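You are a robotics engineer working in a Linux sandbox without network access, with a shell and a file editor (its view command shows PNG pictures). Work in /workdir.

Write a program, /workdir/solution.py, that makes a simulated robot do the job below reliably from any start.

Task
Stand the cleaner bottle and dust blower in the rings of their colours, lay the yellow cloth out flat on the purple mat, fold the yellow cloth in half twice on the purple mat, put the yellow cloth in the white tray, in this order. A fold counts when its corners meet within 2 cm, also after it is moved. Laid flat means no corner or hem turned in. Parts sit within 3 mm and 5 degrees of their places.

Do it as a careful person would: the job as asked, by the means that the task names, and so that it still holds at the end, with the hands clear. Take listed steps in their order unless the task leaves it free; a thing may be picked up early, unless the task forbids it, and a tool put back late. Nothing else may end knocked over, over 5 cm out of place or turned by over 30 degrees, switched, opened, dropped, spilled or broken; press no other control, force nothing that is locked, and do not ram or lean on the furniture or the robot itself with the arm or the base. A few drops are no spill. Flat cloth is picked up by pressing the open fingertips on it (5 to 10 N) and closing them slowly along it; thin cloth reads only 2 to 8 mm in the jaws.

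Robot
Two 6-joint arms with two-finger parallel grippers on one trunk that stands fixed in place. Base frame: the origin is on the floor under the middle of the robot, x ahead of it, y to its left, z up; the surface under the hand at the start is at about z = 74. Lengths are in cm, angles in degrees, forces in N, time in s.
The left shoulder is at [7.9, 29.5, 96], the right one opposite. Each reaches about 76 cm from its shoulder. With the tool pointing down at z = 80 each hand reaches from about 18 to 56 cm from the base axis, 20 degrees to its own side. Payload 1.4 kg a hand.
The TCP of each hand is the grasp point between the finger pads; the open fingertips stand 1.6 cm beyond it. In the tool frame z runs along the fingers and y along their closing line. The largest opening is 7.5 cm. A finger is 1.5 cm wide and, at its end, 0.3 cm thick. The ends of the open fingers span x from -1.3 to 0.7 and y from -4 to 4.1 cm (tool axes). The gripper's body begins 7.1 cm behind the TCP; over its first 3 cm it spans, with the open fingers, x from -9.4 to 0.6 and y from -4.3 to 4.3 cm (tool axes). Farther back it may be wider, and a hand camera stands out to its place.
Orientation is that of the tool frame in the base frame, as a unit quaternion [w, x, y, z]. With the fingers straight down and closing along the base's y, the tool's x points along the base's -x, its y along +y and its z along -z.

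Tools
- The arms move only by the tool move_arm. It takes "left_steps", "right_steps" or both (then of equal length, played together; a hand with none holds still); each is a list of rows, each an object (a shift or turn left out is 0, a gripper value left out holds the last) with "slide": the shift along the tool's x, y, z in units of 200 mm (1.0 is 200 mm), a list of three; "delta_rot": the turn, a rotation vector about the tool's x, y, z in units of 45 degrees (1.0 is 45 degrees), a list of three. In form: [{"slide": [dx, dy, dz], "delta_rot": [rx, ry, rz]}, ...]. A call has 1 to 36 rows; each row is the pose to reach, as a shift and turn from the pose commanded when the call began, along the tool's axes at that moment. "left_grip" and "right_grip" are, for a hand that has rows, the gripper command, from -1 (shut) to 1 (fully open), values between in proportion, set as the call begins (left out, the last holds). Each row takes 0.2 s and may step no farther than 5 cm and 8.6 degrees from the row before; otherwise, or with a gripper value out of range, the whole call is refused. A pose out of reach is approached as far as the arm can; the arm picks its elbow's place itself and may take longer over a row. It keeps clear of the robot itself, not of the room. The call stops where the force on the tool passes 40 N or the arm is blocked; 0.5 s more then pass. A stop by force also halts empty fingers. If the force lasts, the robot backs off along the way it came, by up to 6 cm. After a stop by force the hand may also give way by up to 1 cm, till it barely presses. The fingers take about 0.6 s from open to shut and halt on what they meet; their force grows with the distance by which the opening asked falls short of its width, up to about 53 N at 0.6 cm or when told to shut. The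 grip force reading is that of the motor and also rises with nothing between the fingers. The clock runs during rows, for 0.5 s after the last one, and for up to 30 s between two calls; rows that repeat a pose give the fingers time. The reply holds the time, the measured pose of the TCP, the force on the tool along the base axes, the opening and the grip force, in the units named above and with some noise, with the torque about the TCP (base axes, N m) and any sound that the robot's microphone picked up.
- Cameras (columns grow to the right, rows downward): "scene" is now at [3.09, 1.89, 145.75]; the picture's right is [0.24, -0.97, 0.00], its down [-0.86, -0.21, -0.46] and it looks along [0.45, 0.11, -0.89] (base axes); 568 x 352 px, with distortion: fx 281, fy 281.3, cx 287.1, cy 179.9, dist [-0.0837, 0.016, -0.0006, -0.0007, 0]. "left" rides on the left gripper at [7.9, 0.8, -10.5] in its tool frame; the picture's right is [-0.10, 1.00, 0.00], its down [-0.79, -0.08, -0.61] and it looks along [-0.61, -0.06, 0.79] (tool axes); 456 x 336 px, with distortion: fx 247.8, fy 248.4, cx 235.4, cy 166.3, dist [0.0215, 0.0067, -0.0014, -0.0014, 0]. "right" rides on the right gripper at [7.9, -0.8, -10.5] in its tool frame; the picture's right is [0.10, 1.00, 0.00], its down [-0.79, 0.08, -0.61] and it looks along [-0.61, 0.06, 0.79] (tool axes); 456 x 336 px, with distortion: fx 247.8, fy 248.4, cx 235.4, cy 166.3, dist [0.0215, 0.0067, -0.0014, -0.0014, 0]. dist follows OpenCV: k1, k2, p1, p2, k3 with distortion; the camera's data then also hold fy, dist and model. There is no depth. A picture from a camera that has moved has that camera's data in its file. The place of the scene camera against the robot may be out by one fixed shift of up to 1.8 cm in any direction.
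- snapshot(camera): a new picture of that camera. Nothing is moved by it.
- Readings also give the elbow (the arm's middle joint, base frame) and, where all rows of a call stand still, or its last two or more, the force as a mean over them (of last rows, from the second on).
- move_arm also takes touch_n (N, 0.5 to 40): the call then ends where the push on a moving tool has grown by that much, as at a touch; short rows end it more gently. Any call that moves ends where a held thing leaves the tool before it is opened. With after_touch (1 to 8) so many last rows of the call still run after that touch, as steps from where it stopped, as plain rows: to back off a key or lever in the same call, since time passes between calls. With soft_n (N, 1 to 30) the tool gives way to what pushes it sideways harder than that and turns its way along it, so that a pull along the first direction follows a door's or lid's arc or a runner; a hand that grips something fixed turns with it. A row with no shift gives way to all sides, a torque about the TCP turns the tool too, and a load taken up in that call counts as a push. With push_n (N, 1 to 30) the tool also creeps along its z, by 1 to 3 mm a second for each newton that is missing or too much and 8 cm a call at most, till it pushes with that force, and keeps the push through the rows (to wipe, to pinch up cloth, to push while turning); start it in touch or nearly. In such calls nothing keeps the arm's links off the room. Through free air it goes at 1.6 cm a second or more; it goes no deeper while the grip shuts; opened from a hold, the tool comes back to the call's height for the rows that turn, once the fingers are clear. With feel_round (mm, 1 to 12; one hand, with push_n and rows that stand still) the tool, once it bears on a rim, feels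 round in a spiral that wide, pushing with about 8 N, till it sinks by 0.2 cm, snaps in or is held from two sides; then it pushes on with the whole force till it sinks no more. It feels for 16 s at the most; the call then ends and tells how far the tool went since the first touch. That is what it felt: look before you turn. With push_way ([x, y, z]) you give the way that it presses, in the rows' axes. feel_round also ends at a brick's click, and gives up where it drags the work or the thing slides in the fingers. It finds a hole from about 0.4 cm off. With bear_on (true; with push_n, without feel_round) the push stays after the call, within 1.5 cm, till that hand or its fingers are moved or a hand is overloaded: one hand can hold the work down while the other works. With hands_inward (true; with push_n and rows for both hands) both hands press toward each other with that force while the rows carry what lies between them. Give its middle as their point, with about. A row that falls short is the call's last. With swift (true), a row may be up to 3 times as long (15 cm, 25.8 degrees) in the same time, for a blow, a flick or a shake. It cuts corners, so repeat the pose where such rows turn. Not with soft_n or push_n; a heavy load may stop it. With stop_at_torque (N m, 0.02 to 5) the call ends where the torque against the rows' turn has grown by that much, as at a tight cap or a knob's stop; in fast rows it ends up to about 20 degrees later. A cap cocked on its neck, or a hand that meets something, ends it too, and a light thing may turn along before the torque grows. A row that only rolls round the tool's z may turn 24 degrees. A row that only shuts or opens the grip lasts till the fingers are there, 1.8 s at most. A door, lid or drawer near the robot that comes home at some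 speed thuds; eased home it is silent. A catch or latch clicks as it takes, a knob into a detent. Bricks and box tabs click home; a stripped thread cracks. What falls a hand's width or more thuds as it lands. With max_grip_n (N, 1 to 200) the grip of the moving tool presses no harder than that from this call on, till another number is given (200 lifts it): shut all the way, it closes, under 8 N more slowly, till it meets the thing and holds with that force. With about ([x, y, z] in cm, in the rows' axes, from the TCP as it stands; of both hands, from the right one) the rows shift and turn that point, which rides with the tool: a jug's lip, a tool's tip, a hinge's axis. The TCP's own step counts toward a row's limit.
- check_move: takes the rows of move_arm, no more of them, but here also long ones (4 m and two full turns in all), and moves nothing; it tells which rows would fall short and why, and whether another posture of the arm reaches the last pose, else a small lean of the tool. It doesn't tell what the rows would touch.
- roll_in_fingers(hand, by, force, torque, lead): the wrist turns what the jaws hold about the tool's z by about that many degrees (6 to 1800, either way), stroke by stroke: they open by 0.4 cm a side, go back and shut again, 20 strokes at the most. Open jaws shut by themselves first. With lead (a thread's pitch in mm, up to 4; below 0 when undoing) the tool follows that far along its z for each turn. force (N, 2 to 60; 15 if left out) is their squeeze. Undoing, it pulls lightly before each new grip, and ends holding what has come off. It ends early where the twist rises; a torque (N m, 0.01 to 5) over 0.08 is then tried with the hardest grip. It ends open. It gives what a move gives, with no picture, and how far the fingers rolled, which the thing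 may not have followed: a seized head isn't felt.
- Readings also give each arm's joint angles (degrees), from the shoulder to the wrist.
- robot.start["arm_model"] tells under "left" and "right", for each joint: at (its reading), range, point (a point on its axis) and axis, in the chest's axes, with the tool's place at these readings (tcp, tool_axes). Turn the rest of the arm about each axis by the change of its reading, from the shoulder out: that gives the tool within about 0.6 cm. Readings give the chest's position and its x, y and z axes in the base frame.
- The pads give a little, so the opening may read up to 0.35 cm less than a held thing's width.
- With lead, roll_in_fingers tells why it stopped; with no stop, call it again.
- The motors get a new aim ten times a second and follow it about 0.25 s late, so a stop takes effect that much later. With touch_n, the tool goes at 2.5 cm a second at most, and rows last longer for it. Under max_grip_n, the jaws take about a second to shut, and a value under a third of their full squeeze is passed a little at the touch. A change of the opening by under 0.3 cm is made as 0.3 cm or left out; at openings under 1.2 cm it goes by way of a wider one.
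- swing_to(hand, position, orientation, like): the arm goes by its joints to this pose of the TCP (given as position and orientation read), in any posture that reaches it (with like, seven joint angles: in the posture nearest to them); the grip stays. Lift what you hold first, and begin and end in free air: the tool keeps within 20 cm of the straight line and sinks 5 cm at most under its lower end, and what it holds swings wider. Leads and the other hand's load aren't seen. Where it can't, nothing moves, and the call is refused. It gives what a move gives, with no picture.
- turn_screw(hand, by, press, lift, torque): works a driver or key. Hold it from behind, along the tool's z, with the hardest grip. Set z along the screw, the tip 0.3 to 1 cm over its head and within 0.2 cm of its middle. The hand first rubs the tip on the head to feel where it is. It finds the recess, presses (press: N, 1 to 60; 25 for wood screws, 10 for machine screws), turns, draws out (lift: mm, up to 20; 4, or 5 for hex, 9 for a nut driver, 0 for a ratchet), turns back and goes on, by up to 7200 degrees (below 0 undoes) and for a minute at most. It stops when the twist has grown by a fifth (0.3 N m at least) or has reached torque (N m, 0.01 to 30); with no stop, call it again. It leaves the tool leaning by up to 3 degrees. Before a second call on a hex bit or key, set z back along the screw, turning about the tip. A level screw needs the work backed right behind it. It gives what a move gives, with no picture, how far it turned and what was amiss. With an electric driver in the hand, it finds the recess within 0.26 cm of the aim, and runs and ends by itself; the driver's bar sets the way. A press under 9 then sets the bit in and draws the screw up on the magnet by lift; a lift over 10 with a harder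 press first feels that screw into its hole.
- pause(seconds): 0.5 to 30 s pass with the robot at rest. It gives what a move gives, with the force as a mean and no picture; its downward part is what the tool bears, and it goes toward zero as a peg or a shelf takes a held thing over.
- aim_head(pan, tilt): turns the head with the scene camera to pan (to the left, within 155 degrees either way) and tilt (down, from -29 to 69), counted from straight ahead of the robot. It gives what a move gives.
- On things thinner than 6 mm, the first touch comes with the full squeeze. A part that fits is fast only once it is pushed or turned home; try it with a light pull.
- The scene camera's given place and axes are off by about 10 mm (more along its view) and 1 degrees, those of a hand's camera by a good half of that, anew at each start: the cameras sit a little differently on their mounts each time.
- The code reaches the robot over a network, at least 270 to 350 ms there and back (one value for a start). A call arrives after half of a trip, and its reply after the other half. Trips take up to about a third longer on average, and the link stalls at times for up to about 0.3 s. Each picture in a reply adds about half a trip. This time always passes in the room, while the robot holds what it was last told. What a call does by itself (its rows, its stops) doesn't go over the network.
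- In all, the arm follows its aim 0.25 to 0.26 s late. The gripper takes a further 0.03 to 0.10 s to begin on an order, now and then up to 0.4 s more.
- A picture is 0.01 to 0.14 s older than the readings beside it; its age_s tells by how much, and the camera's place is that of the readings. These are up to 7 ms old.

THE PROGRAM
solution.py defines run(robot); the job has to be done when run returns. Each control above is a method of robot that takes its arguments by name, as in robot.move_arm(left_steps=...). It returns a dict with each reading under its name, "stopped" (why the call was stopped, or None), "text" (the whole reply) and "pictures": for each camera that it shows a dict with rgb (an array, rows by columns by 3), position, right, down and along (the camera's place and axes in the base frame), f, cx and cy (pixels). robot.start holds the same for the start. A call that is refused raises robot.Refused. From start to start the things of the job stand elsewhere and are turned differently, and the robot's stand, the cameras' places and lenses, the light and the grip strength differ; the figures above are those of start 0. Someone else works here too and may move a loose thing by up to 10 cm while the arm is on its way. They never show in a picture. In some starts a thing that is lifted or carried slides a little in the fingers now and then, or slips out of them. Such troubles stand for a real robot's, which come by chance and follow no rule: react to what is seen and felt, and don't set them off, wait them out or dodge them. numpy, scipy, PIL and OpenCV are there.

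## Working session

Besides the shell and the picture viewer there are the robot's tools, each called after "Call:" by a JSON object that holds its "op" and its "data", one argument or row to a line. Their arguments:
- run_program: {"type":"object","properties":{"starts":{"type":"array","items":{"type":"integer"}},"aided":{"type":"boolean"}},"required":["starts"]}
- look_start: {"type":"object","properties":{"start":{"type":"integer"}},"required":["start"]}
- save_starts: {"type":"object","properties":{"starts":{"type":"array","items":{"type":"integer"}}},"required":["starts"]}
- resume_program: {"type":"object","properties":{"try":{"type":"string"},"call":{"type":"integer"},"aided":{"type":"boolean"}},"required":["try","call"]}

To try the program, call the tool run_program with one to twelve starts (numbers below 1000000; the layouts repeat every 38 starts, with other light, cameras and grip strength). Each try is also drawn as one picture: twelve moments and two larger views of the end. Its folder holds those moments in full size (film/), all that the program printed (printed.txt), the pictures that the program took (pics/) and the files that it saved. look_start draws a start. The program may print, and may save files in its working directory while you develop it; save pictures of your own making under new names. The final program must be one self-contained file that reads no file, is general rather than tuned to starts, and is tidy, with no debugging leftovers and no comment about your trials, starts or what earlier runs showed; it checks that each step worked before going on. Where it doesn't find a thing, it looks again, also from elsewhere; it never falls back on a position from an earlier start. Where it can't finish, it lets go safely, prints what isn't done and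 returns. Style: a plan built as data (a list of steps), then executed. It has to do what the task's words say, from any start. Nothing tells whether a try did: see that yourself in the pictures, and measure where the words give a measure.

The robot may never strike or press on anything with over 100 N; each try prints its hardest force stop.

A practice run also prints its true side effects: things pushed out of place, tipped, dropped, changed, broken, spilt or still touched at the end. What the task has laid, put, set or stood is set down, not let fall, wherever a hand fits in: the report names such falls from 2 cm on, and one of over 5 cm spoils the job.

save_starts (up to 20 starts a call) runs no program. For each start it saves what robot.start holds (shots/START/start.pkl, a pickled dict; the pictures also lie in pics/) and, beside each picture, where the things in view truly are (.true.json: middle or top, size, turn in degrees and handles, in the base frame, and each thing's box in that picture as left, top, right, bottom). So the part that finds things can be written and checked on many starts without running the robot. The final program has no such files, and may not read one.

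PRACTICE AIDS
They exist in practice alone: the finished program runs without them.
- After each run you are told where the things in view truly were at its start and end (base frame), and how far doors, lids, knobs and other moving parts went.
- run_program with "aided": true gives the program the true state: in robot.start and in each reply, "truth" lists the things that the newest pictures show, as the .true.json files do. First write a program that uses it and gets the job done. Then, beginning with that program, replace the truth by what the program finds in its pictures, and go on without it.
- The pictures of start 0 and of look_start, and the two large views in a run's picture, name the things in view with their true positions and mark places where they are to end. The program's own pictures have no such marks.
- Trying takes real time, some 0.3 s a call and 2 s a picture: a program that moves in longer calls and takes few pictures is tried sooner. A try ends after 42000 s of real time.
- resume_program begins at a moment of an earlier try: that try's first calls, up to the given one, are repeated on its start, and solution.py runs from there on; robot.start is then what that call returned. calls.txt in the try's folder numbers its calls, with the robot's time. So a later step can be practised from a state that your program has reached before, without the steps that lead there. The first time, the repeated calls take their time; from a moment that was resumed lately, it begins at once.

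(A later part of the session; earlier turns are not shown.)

View /workdir/view/a.png

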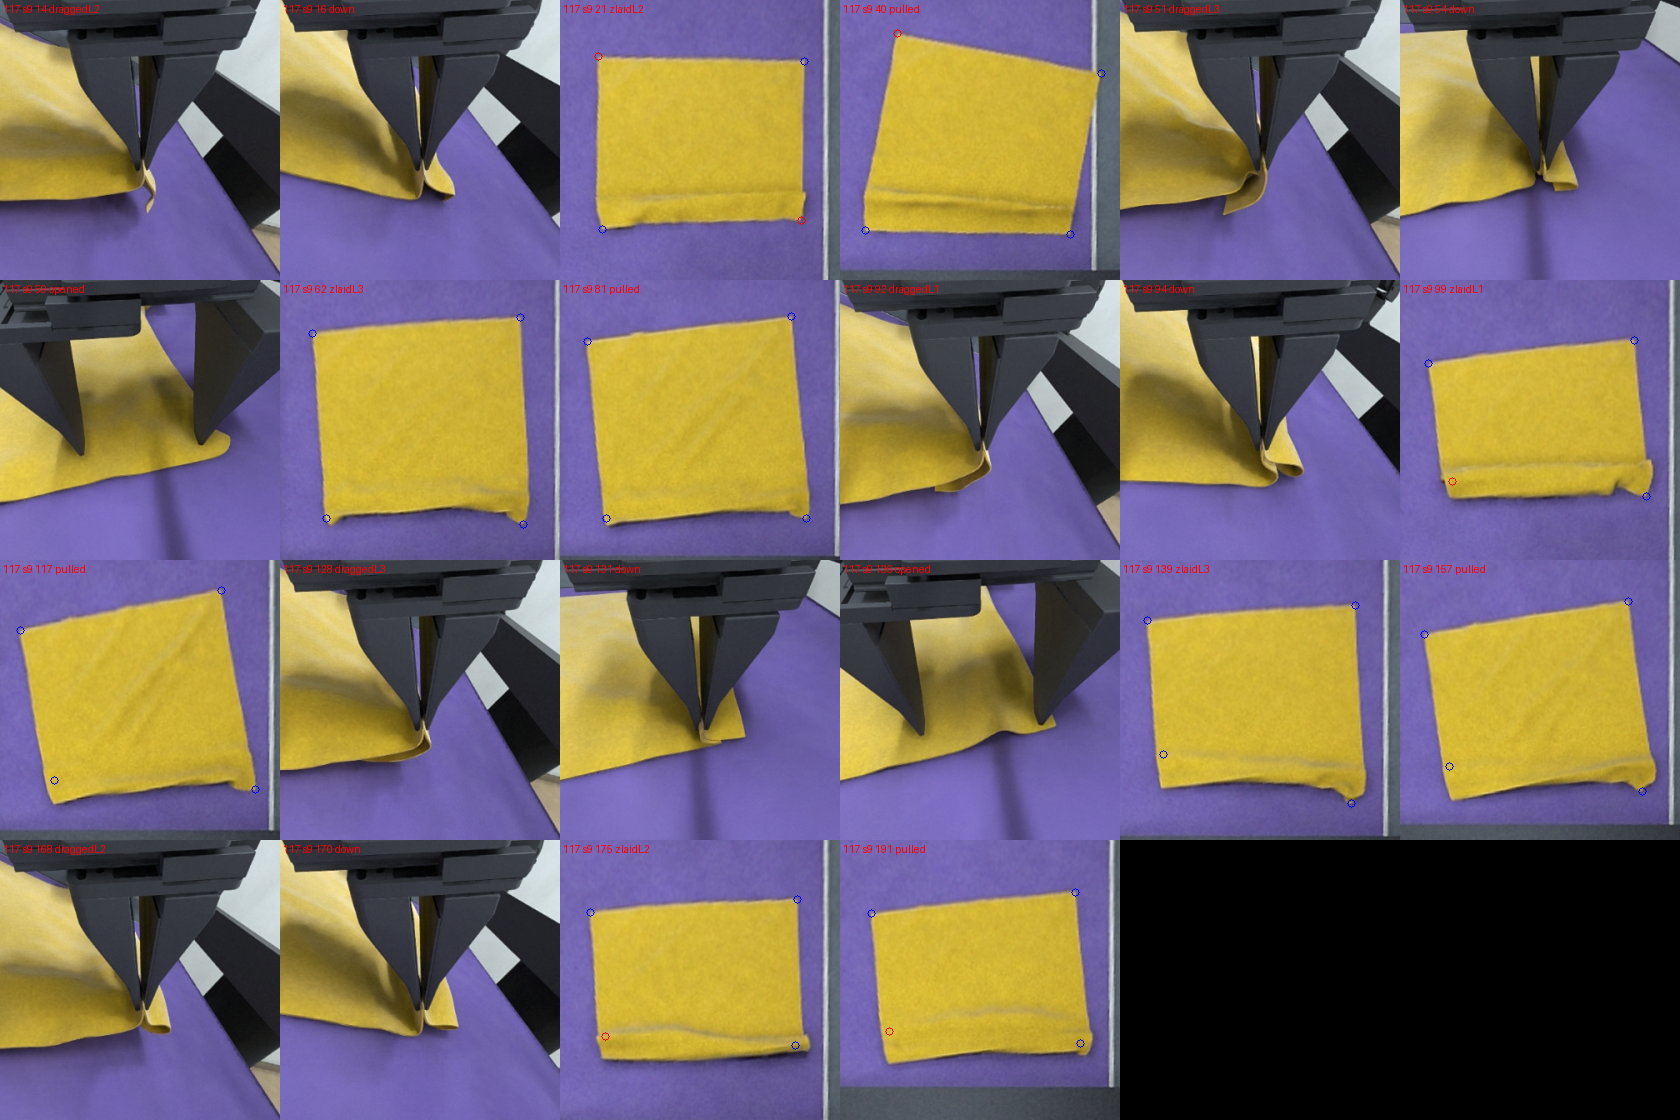

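```bash
cd /workdir && mkdir -p old/v9 && cp src/*.py old/v9/ && wc -l src/*.py && cat src/80_cloth.py
```

```text
   244 src/10_geometry.py
   137 src/20_rig.py
   176 src/30_survey.py
   208 src/40_things.py
   164 src/50_sheet.py
   175 src/60_job.py
   305 src/70_stand.py
   445 src/80_cloth.py
   154 src/85_fold.py
    35 src/90_plan.py
  2043 total


# ---------------------------------------------------------------- handling the cloth

PINCH = 4.0             # the opening from which the cloth is pinched up
TIP_DEPTH = 3.5         # from a corner to the middle of a pinch that has both fingers on the cloth
GATHER = 4.5            # the opening from which a line across the cloth is pinched up
FIRM = 10               # the push that keeps both fingertips from slipping on the cloth
ROUNDS = 14             # how often the cloth is laid down anew at most, till it lies flat
SQUARE = SIDE / 2 * np.array([(-1, -1), (1, -1), (1, 1), (-1, 1)])
NEAR, FAR, LEFT, RIGHT = [3, 0], [2, 1], [2, 3], [0, 1]     # the corners that the left and the right hand take for a hem
BLUNT = 1.3             # how far the outline may stay from a corner of a flat cloth
DENT = 1.1              # how far a hem may fall short of the line between its corners
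EMPTY = 0.08            # the opening under which the jaws hold nothing


class Draper:
    """Pinches up the cloth, carries it over the mat and lets go of it."""

    def __init__(self, worker):
        self.worker = worker
        self.rig, self.survey, self.arms = worker.rig, worker.survey, worker.arms
        self.held = set()

    def survey_bench(self):
        """Looks at the cloth and chooses the line along which it is laid: before the robot, on the mat, clear of the tray."""
        view = self.worker.overview()
        self.worker.locate_tray(view)
        x, y = self.survey.to_mat(np.mean([arm.linkage.base for arm in self.arms.values()], 0))
        tray = self.survey.to_mat(self.worker.tray[0])[1] - TRAY[1] / 2
        middle = min(np.clip(y, -4.5, 2), tray - SIDE / 2 - 2)
        self.origin = np.array([x - 6, middle])
        self.near = -MAT[0] / 2 - self.origin[0]
        self.wall, self.mat_side, self.robot_line, self.tray_side = np.array([-52, -MAT[1] / 2, y, tray]) - middle
        return Sheet(view, self.survey)

    def spot(self, ahead, aside):
        return self.survey.from_mat(self.origin + [ahead, aside])

    def on_bench(self, point):
        return self.survey.to_mat(point) - self.origin

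    def on_mat(self, points):
        """Whether points lie on the mat or, where the tray leaves too little of it free, just beside it."""
        ahead, aside = self.on_bench(points).T
        return ahead.min() > self.near and aside.min() > min(self.mat_side, -SIDE / 2 - 2.4) and aside.max() < self.tray_side - 0.5

    def above(self, point, height, axes):
        """Fingertips at a height over a point."""
        return at(point, self.worker.table + height), axes

    def tips(self, hand, ahead, aside, height, yaw, lean=8, tilt=0):
        """Fingertips over a spot of the bench, tilted its forward way; the yaw counts from there, as far as the wrist turns."""
        spot = self.spot(ahead, aside)
        way = self.arms[hand].bearing_to(spot)
        axes = facing(way + np.clip(wrap(self.survey.mat_yaw + yaw - way), -105, 105), lean)
        return self.above(spot, height, turn(at(heading(self.survey.mat_yaw - 90), 0) * tilt) @ axes)

    def touching(self, point, axes, height):
        """The tool's pose that has the fingertips at a height over a point."""
        return at(point, self.worker.table + height) - TIP * axes[:, 2], axes

    def place_of(self, hand):
        return self.worker.tips(hand)[0][:2]

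    def fingertips(self, hand):
        position, axes = self.arms[hand].pose
        return position + TIP * axes[:, 2]

    def height(self, hand):
        return self.fingertips(hand)[2] - self.worker.table

    def sheet(self, camera="scene", height=0.2):
        return Sheet(self.survey.look(camera), self.survey, height)

    def postures(self, hand, point, ridge, twists=(0, 12, -12, 25, -25)):
        """Ways to pinch at a point, facing along the ridge that is to rise, the best first: merit and the tool's axes."""
        options = []
        for twist in twists:
            for lean in (-20, -8, 0, 8, 16, 24, 31, 38, 44):
                axes = facing(bearing(ridge) + twist, lean)
                margin = self.worker.margin(hand, [self.touching(point, axes, height) for height in (0, 7)])
                options.append((min(margin, 1.5) - 0.03 * abs(wrap(twist, 180)) - 0.01 * abs(lean - 8), axes))
        return sorted(options, key=lambda option: -option[0])

    def pair_postures(self, points, ridges, **wishes):
        """Merit and axes of the best way for both hands to pinch at once."""
        options = [[(merit, axes, self.arms[hand].balls(self.touching(points[hand], axes, 0)))
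                    for merit, axes in self.postures(hand, points[hand], ridges[hand], **wishes)[:14]] for hand in HANDS]
        pairs = [((a[0], b[0], min(room_between(a[2], b[2]) - ARMS_APART - 2, 1.5)), a[1], b[1]) for a in options[0] for b in options[1]]
        merits, *axes = max(pairs, key=lambda pair: 2 * min(pair[0]) + sum(pair[0]))
        return min(merits), dict(zip(HANDS, axes))

    def hover(self, points, axes, height=6.0, opening=PINCH):
        """Brings the fingers over their points, the nearer one first unless the other hand is in its way."""
        goals = {hand: self.touching(point, axes[hand], height) for hand, point in points.items()}
        for hand in sorted(goals, key=lambda hand: (self.worker.margin(hand, [goals[hand]]) < 0, goals[hand][0][0])):
            if not self.worker.travel(hand, goals[hand], opening=opening, hold=1, max_grip_n=200):
                raise Setback("the hands do not get at the yellow cloth")

    def bear_down(self, hands, force, shifts=None, step=0.8, **options):
        """Keeps the fingertips pressed on the table, at rest or while they slide."""
        down = unit(np.mean([self.arms[hand].told[1].T @ -UP for hand in hands], 0))
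        self.rig.move({hand: shifted(self.arms[hand].goal, at(shifts[hand], 0) if shifts else 0) for hand in hands},
                      step=step, push_n=force, push_way=down.tolist(), **options)

    def settle(self, hands, force):
        """Lowers the fingertips till they bear on what is under them."""
        for _ in range(4):
            before = {hand: self.height(hand) for hand in hands}
            self.bear_down(hands, force, hold=3)
            if all(before[hand] - self.height(hand) < 0.3 for hand in hands):
                return

    def press(self, points, axes, force, stack=0.0):
        """Sets the fingertips down on the cloth."""
        for height, step in ((2.4, 2), (0.7, 0.8)):
            self.rig.move({hand: self.touching(points[hand], axes[hand], stack + height) for hand in points}, step=step, exact=True)
        self.settle(points, force)

    def slide(self, shifts, force=4, step=0.8):
        """Slides the pressed fingertips, and the top layer of the cloth with them; friction makes the arms trail their command."""
        goals = {hand: self.fingertips(hand)[:2] + shift for hand, shift in shifts.items()}
        ways, ahead = {hand: unit(shift) for hand, shift in shifts.items()}, {hand: -length(shift) for hand, shift in shifts.items()}
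        for share in (1, 0.6, 0.6, 0.6, 0.6, 0.6, 0.6, 0.6):
            rests = {hand: (goal - self.fingertips(hand)[:2]) @ ways[hand] for hand, goal in goals.items()}
            rests = {hand: max(share * rest, 0.3) for hand, rest in rests.items() if rest > 0.15 and ahead[hand] < 2.5}
            if not rests:
                break
            self.bear_down(rests, force, {hand: rest * ways[hand] for hand, rest in rests.items()}, step, hold=1)
            ahead.update({hand: ahead[hand] + rest for hand, rest in rests.items()})
        self.bear_down(ways, force, {hand: -0.6 * max(ahead[hand], 0) * way for hand, way in ways.items()})

    def pinch(self, points, axes, forces=(7, FIRM)):
        """Presses the open fingertips on the cloth and closes them along it; where that leaves them empty, once more."""
        for force in forces:
            self.press(points, axes, force)
            self.bear_down(points, force, hold=7, opening=0)
            self.held.update(points)
            if not self.worker.sweep({hand: [self.above(self.place_of(hand), 1.8, axes[hand])] for hand in points}, step=1):
                self.rig.grip(points, 0)
            points = {hand: points[hand] for hand in points if self.arms[hand].gap < EMPTY}
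            if not points:
                return
            self.held.difference_update(points)
            self.rig.grip(points, PINCH + 1)
        raise Setback("the fingers came up empty")

    def carry(self, ways, **options):
        if not self.worker.sweep(ways, **options) or any(self.arms[hand].gap < EMPTY for hand in self.held):
            raise Setback("the yellow cloth did not come along")

    def rise(self, hands, height=8.0):
        self.held.difference_update(hands)
        self.worker.sweep({hand: [shifted(self.worker.tips(hand), up * UP) for up in (1.5, height)] for hand in hands})

    def lower(self, hands, height):
        self.worker.sweep({hand: [self.above(self.place_of(hand), height, self.worker.tips(hand)[1])] for hand in hands},
                          step=0.6, exact=True)

    def release(self, *hands):
        """Lets go just over the table, so that no fold is pressed into the cloth."""
        self.lower(hands, 1.2)
        self.rig.grip(hands, PINCH)
        self.rise(hands)

    def put_down(self):
        """Lays down whatever the hands still hold, and gets them clear of it."""
        holding = [hand for hand in HANDS if hand in self.held and self.arms[hand].gap >= EMPTY]
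        for hand in HANDS:
            if hand not in holding and length(self.arms[hand].pose[0] - self.worker.parked(hand)[0]) > 2:
                self.rig.grip([hand], PINCH)
                self.rise([hand], max(2, 10 - self.height(hand)))
                self.worker.park(hand)
        if holding:
            middle = self.on_bench(np.mean([self.place_of(hand) for hand in holding], 0))
            shift = self.spot(*np.clip(middle, (32, self.wall + 28), (52, self.tray_side - 18))) - self.spot(*middle)
            self.worker.sweep({hand: [self.above(self.place_of(hand) + shift, height, self.worker.tips(hand)[1])
                                      for height in (max(self.height(hand), 7), 2)] for hand in holding})
            self.release(*holding)
        self.held.clear()


class Spreader(Draper):
    """Lays the cloth out flat. A fold that is pressed stays in it, so corners are left to hang and to trail."""

    def middle(self):
        return self.on_bench((self.place_of("left") + self.place_of("right")) / 2)

    def apart(self):
        return length(self.place_of("left") - self.place_of("right"))

    def carry_pair(self, stations, yaws, **options):
        """Carries the cloth between both hands; a station gives ahead, aside, height, their distance and their tilt."""
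        self.carry({hand: [self.tips(hand, ahead, aside + SIGN[hand] * span / 2, height, yaw, tilt=tilt)
                           for ahead, aside, height, span, tilt in stations] for hand, yaw in zip(HANDS, yaws)}, **options)

    def take(self, hand, point, axes):
        self.hover({hand: point}, {hand: axes})
        self.pinch({hand: point}, {hand: axes})

    def take_heap(self, hand, sheet, attempt):
        """Pinches the heap well inside its outline, if the hand gets there."""
        for point in sheet.inner_points()[attempt % 3::3]:
            merit, axes = self.postures(hand, point, heading(self.arms[hand].bearing_to(point) - 20))[0]
            if merit > 0.5:
                self.take(hand, point, axes)
                return True
        return False

    def take_tip(self, tip, inward):
        """Pinches a tip of the outline with the right hand, facing out of the cloth, after a look from close by."""
        merit, axes = self.postures("right", tip + TIP_DEPTH * inward, -inward, (0, 12, -12, 25, -25, 40, -40))[0]
        if merit < -0.5:
            raise Setback("no hand gets at the yellow cloth")
        self.hover({"right": tip + TIP_DEPTH * inward}, {"right": axes}, 5)
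        self.pinch({"right": self.sheet("right").tip_near(tip, -inward) + TIP_DEPTH * inward}, {"right": axes})

    def fetch(self):
        """Lifts the cloth with the left hand and lays it where the right one gets at it."""
        here = self.on_bench(self.place_of("left"))
        self.carry({"left": [self.tips("left", *here, 20, -20), self.tips("left", 34, min(here[1], 12), 46, -30),
                             self.tips("left", 34, 6, 30, -30), self.tips("left", 36, -10, 3, -40)]})
        self.release("left")

    def trail(self):
        """Lets the cloth hang from the right hand and trails it over the bench; a corner ends farthest from the hand."""
        start = np.array([38.0, min(self.tray_side - 11, 17)])
        yaw = -math.degrees(math.asin(min((start[1] - self.wall - 14) / 52, 1)))
        start[0] -= 14 * heading(yaw)[0]
        here = self.on_bench(self.place_of("right"))
        self.carry({"right": [shifted(self.worker.tips("right"), 9 * UP), self.tips("right", *(here + start) / 2, 36, 0, 25),
                              self.tips("right", *start, 51, yaw, 35)]}, step=2.8, hold=4)
        self.carry({"right": [self.tips("right", *(start + far * heading(yaw)), height, yaw, lean)
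                              for far, height, lean in ((7, 45, 35), (41, 8, 15), (52, 2.5, 8))]})

    def trail_by_corner(self):
        """Trails the cloth, and anew by its farthest tip, till it is as long as its diagonal; gives its outline."""
        for _ in range(4):
            self.trail()
            sheet, held = self.sheet(), self.place_of("right")
            tip, inward, _ = sheet.corner(length(sheet.points - held).argmax())
            if length(tip - held) > DIAGONAL - 9:
                return sheet
            self.release("right")
            self.take_tip(tip, inward)
        raise Setback("no corner of the yellow cloth is to be found")

    def shoulders(self, sheet):
        """Places for the left hand where the trailed cloth is widest, about a hem's length from the right one, with their merit."""
        held, found = self.place_of("right"), []
        distances = length(sheet.points - held)
        for side in (1, -1):
            way = side * left_of(unit(sheet.points[distances.argmax()] - held))
            shoulder = sheet.points[np.where((distances > 25) & (distances < SIDE), sheet.points @ way, -np.inf).argmax()]
            found.append((min((shoulder - held) @ way, 10), shoulder - 2.4 * way + 1.5 * unit(held - shoulder)))
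        return found

    def next_corners(self, sheet):
        """Places for the left hand at a corner that lies at the near end of a hem from the right one, with their merit."""
        held, found = self.place_of("right"), []
        for index in sheet.tips():
            tip, _, angle = sheet.corner(index)
            if 27 < length(tip - held) < SIDE + 1 and angle < 120 and self.on_bench(tip)[0] < self.on_bench(held)[0] - 18:
                found.append((-self.on_bench(tip)[1] / 5, sheet.side_grip(index, held, -1)[0]))
        return found

    def take_second(self, places):
        """Pinches the best of some places with the left hand, facing the right one; says whether it got at any."""
        options = [(worth, point, *self.postures("left", point, self.place_of("right") - point)[0]) for worth, point in places]
        options = [(worth + 3 * merit, point, axes) for worth, point, merit, axes in options if merit > -0.5]
        if options:
            self.take("left", *max(options, key=lambda option: option[0])[1:])
        return bool(options)

    def lay_roughly(self):
        """Hangs the cloth up between both hands and lays it down away from the robot; the left hand lets go."""
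        span, yaws = self.apart() + 0.5, (-80, -60)
        near, aside = max(self.near + 2, 25), min(self.tray_side - 12 - span / 2, 0)
        pivot, shares = self.place_of("right"), np.array([0.33, 0.67, 1])
        ways = self.survey.mat_yaw + 110 + (1 - shares) * wrap(bearing(self.place_of("left") - pivot) - self.survey.mat_yaw - 110)
        self.carry({hand: [self.above(pivot + reach * heading(way), 12 * share, self.worker.tips(hand)[1]) for way, share in zip(ways, shares)]
                    for hand, reach in zip(HANDS, (span - 1, 0))})
        self.carry_pair([(near + 3, aside, 39, span - 0.5, 0), (near, aside, 37, span, 0)], yaws, hold=4)
        self.carry_pair([(near + 1, aside, 33, span, 0), (near + 27, aside, 7, span, 15), (61, aside, 2, span - 0.3, 20)], yaws)
        self.release("left")
        self.worker.park("left")

    def open_out(self, sheet, attempt):
        """Gets a corner of the heap into the right hand and lays the cloth down by that and a second place, till a hem lies clean."""
        if not self.take_heap("right", sheet, attempt):
            if not self.take_heap("left", sheet, attempt):
                raise Setback("no hand gets at the yellow cloth")
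            return self.fetch()
        places = []
        for _ in range(4):
            if not (self.take_second(places) or self.take_second(self.shoulders(self.trail_by_corner()))):
                raise Setback("no hand gets at the yellow cloth")
            self.lay_roughly()
            sheet = self.sheet()
            if any(flaw < 1.5 and way < 0 for flaw, way, _ in self.hems_of(sheet)):
                break
            places = self.next_corners(sheet)
        self.release("right")

    def hems_of(self, sheet):
        """Stretches of the outline that may be the near or the far hem, the cleanest first: flaw, the way out across it, its ends."""
        tips, found = sheet.tips(), []
        for ends in itertools.permutations(tips, 2):
            chord = np.diff(self.on_bench(sheet.points[list(ends)]), axis=0)[0]
            if 26 < length(chord) < SIDE + 2 and abs(unit(chord)[1]) > 0.7 and sheet.bulge(*ends) < 6:
                angles = sum(max(abs(sheet.corner(index)[2] - 95) - 15, 0) for index in ends)
                found.append((max(SIDE - 2 - length(chord), 0) + max(sheet.bulge(*ends) - 1.6, 0) + angles / 10, np.sign(chord[1]), ends))
        return sorted(found)

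    def lay(self, way, margin):
        """Hangs the cloth up by a line near a hem and lays it down that way, away from the robot or toward it.

        The hands go back a little as the margin lands, so that its hem trails too; this leaves a pleat behind it."""
        span, leaf, drag, yaws = min(self.apart() + 2, SIDE - 2.5), SIDE - MARGIN, margin + 3.5, (-90, 90)
        free = max(self.near + 19.5, 44.8) - way * SIDE / 2
        end = free + way * (leaf - 0.55 * drag)
        self.carry_pair([(*(self.middle() - [6 * way, 0]), 12, self.apart(), 0), (free + 4.5 * way, 0, leaf + 3, span, 0),
                         (free - 4.5 * way, 0, leaf + 2, span, 0)], yaws, hold=3)
        self.carry_pair([(free - 3.5 * way, 0, leaf - 1.5, span, 0), (free + way * (leaf - drag - 2.5), 0, drag + 1, span, 30 * way),
                         (end, 0, drag, span, 30 * way)], yaws, step=1.8)
        self.carry_pair([(end - 0.5 * way, 0, margin, span, 30 * way), (end - 2.5 * way, 0, 2.2, span, 30 * way)], yaws, step=1.2)
        self.rig.grip(HANDS, 3)
        self.worker.sweep({hand: [shifted(self.worker.tips(hand), at(-2 * way * heading(self.survey.mat_yaw), 2.5))] for hand in HANDS})
        self.rise(HANDS)

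    def lay_by_hem(self, sheet, tried):
        """Lays the cloth down anew by the cleanest hem that the hands get at, and draws that hem to its place."""
        options = []
        for flaw, way, ends in self.hems_of(sheet)[:4]:
            grips = [sheet.side_grip(index, sheet.points[far], side) for index, far, side in zip(ends, ends[::-1], (-1, 1))][::-int(way)]
            points = {hand: point for hand, (point, _) in zip(HANDS, grips)}
            merit, axes = self.pair_postures(points, {hand: points[other(hand)] - points[hand] for hand in HANDS}, twists=(0, 12, -12))
            if merit > 0 and flaw < 6:
                options.append((flaw + 0.2 * way + 0.5 * tried.count(way), way, max(margin for _, margin in grips), points, axes))
        if not options:
            return False
        _, way, margin, points, axes = min(options, key=lambda option: option[0])
        tried.append(way)
        self.hover(points, axes, 4, GATHER)
        self.pinch(points, axes, (FIRM, FIRM))
        self.lay(way, margin)
        self.stretch(Quad(self.survey_bench(), self.survey.mat_yaw), FAR if way > 0 else NEAR)
        return True

    def square_for(self, tips, loose=()):
        """The corners of the flat cloth in a good place, as near as can be to most of these tips but the loose ones."""
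        model, trust = SQUARE @ [1, 1j], np.array([0.01 if k in loose else 1 for k in range(4)])
        tips, weights = self.on_bench(tips) @ [1, 1j], trust
        for _ in range(12):
            middle, centre = np.average([tips, model], 1, weights)
            spin = np.exp(1j * np.clip(np.angle(weights @ ((tips - middle) * np.conj(model - centre))), -0.13, 0.13))
            square = middle + (model - centre) * spin
            weights = trust / np.maximum(np.abs(square - tips), 0.4)
        square = np.c_[square.real, square.imag]
        square += np.minimum([66, min(self.tray_side - 1.5, SIDE / 2 + 4)] - square.max(0), 0)
        square += np.maximum([max(self.near + 1.2, 24), max(self.mat_side + 1, -SIDE / 2 - 4)] - square.min(0), 0)
        return np.array([self.spot(*corner) for corner in square])

    def stretch(self, quad, pair):
        """Presses on two corners and draws them taut and then to where they belong, which pulls the pleats out."""
        square = self.square_for(quad.tips, pair if pair in (NEAR, FAR) else ())
        outward = unit(square - square.mean(0))[pair]
        points, shifts = quad.tips[pair] - 2.6 * outward, (square - quad.tips)[pair] + 0.5 * outward
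        ends = dict(zip(HANDS, points + shifts))
        merit, axes = self.pair_postures(ends, {hand: end - self.arms[hand].linkage.base for hand, end in ends.items()},
                                         twists=(0, 25, -25, 50, -50))
        if merit < 0:
            return False
        self.hover(dict(zip(HANDS, points)), axes, 5, 0)
        self.press(dict(zip(HANDS, points)), axes, 4, 0.3)
        along = unit(points[0] - points[1])
        taut = np.outer(shifts @ along, along)
        for part in (taut, shifts - taut):
            self.slide(dict(zip(HANDS, part)))
        self.rise(HANDS, 6)
        return True

    def smooth(self, quad, k):
        """Pins the cloth with one fingertip and strokes a corner out with the other by opening the hand."""
        hand, corner, out = HANDS[k < 2], quad.corners[k], -unit(quad.hems(k).sum(0))
        merit, axes = self.postures(hand, corner - 3 * out, left_of(out), (0, 15, -15, 30, -30, 180, 165, -165, 150, -150))[0]
        if merit < 0:
            return False
        way = unit(axes[:2, 1]) * np.sign(axes[:2, 1] @ out)
        axes = turn(at(left_of(way), 0) * -2) @ axes
        start = corner - 6.8 * way - 0.7 * np.clip(-8 * axes[2, 0], -1, 1) * axes[:2, 0]
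        self.hover({hand: start}, {hand: axes}, 4, 0)
        self.press({hand: start}, {hand: axes}, 5)
        for opening in (2.5, 5, JAWS):
            self.bear_down([hand], 5, {hand: start + opening / 2 * way - self.fingertips(hand)[:2]}, 0.7, hold=1, opening=opening)
        self.rise([hand], 5)
        return True

    def remedies(self, quad, lays):
        """What may be done about the flaws of a cloth that lies open, the most promising first."""
        square = self.square_for(quad.tips)
        needs = square - quad.tips
        if length(needs).max() > 12 or quad.blunt.max() > 4:
            return []
        gains = (needs * unit(square - square.mean(0))).sum(1) + 0.5 * length(needs)
        pulls = [(gains[pair].sum() + length(np.subtract(*square[pair])) - length(np.subtract(*quad.tips[pair])), pair)
                 for pair in (NEAR, FAR, LEFT, RIGHT) if quad.angles[pair].max() < 115 and quad.blunt[pair].max() < BLUNT]
        found = [(gain - 2, self.stretch, pair) for gain, pair in pulls if gain > 2]
        found += [(2 * blunt, self.smooth, k) for k, blunt in enumerate(quad.blunt) if blunt > BLUNT and lays > 2]
        return [remedy[1:] for remedy in sorted(found, key=lambda remedy: -remedy[0])]

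    def mend(self, sheet, lays, tried):
        """Tries the best remedy that has not been tried yet."""
        quad = Quad(sheet, self.survey.mat_yaw)
        for act, place in self.remedies(quad, lays):
            if (act, place) not in tried:
                tried.append((act, place))
                if act(quad, place):
                    return True
        return False

    def is_flat(self, sheet):
        """Whether the cloth lies flat on the mat, where it can be folded."""
        quad = Quad(sheet, self.survey.mat_yaw)
        ahead, aside = self.on_bench(quad.middle)
        return (quad.measures(SIDE, SIDE, 1.1) and quad.ragged < 1.0 and quad.blunt.max() < BLUNT and self.on_mat(quad.corners) and
                40 < ahead < 51 and abs(aside) < 4.5 and abs(wrap(bearing(quad.ahead) - self.survey.mat_yaw)) < 12)

    def spread(self):
        heaps, lays, tried = 0, [], []
        for _ in range(ROUNDS):
            try:
                sheet = self.survey_bench()
                if self.is_flat(sheet):
                    return
                if lays and sheet.share > 0.7 and self.mend(sheet, len(lays), tried):
                    continue
                tried = []
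                if not (sheet.share > 0.6 and self.lay_by_hem(sheet, lays)):
                    heaps, lays = heaps + 1, []
                    self.open_out(sheet, heaps - 1)
            except Setback:
                self.put_down()
        raise Trouble("the yellow cloth does not lie flat")
```

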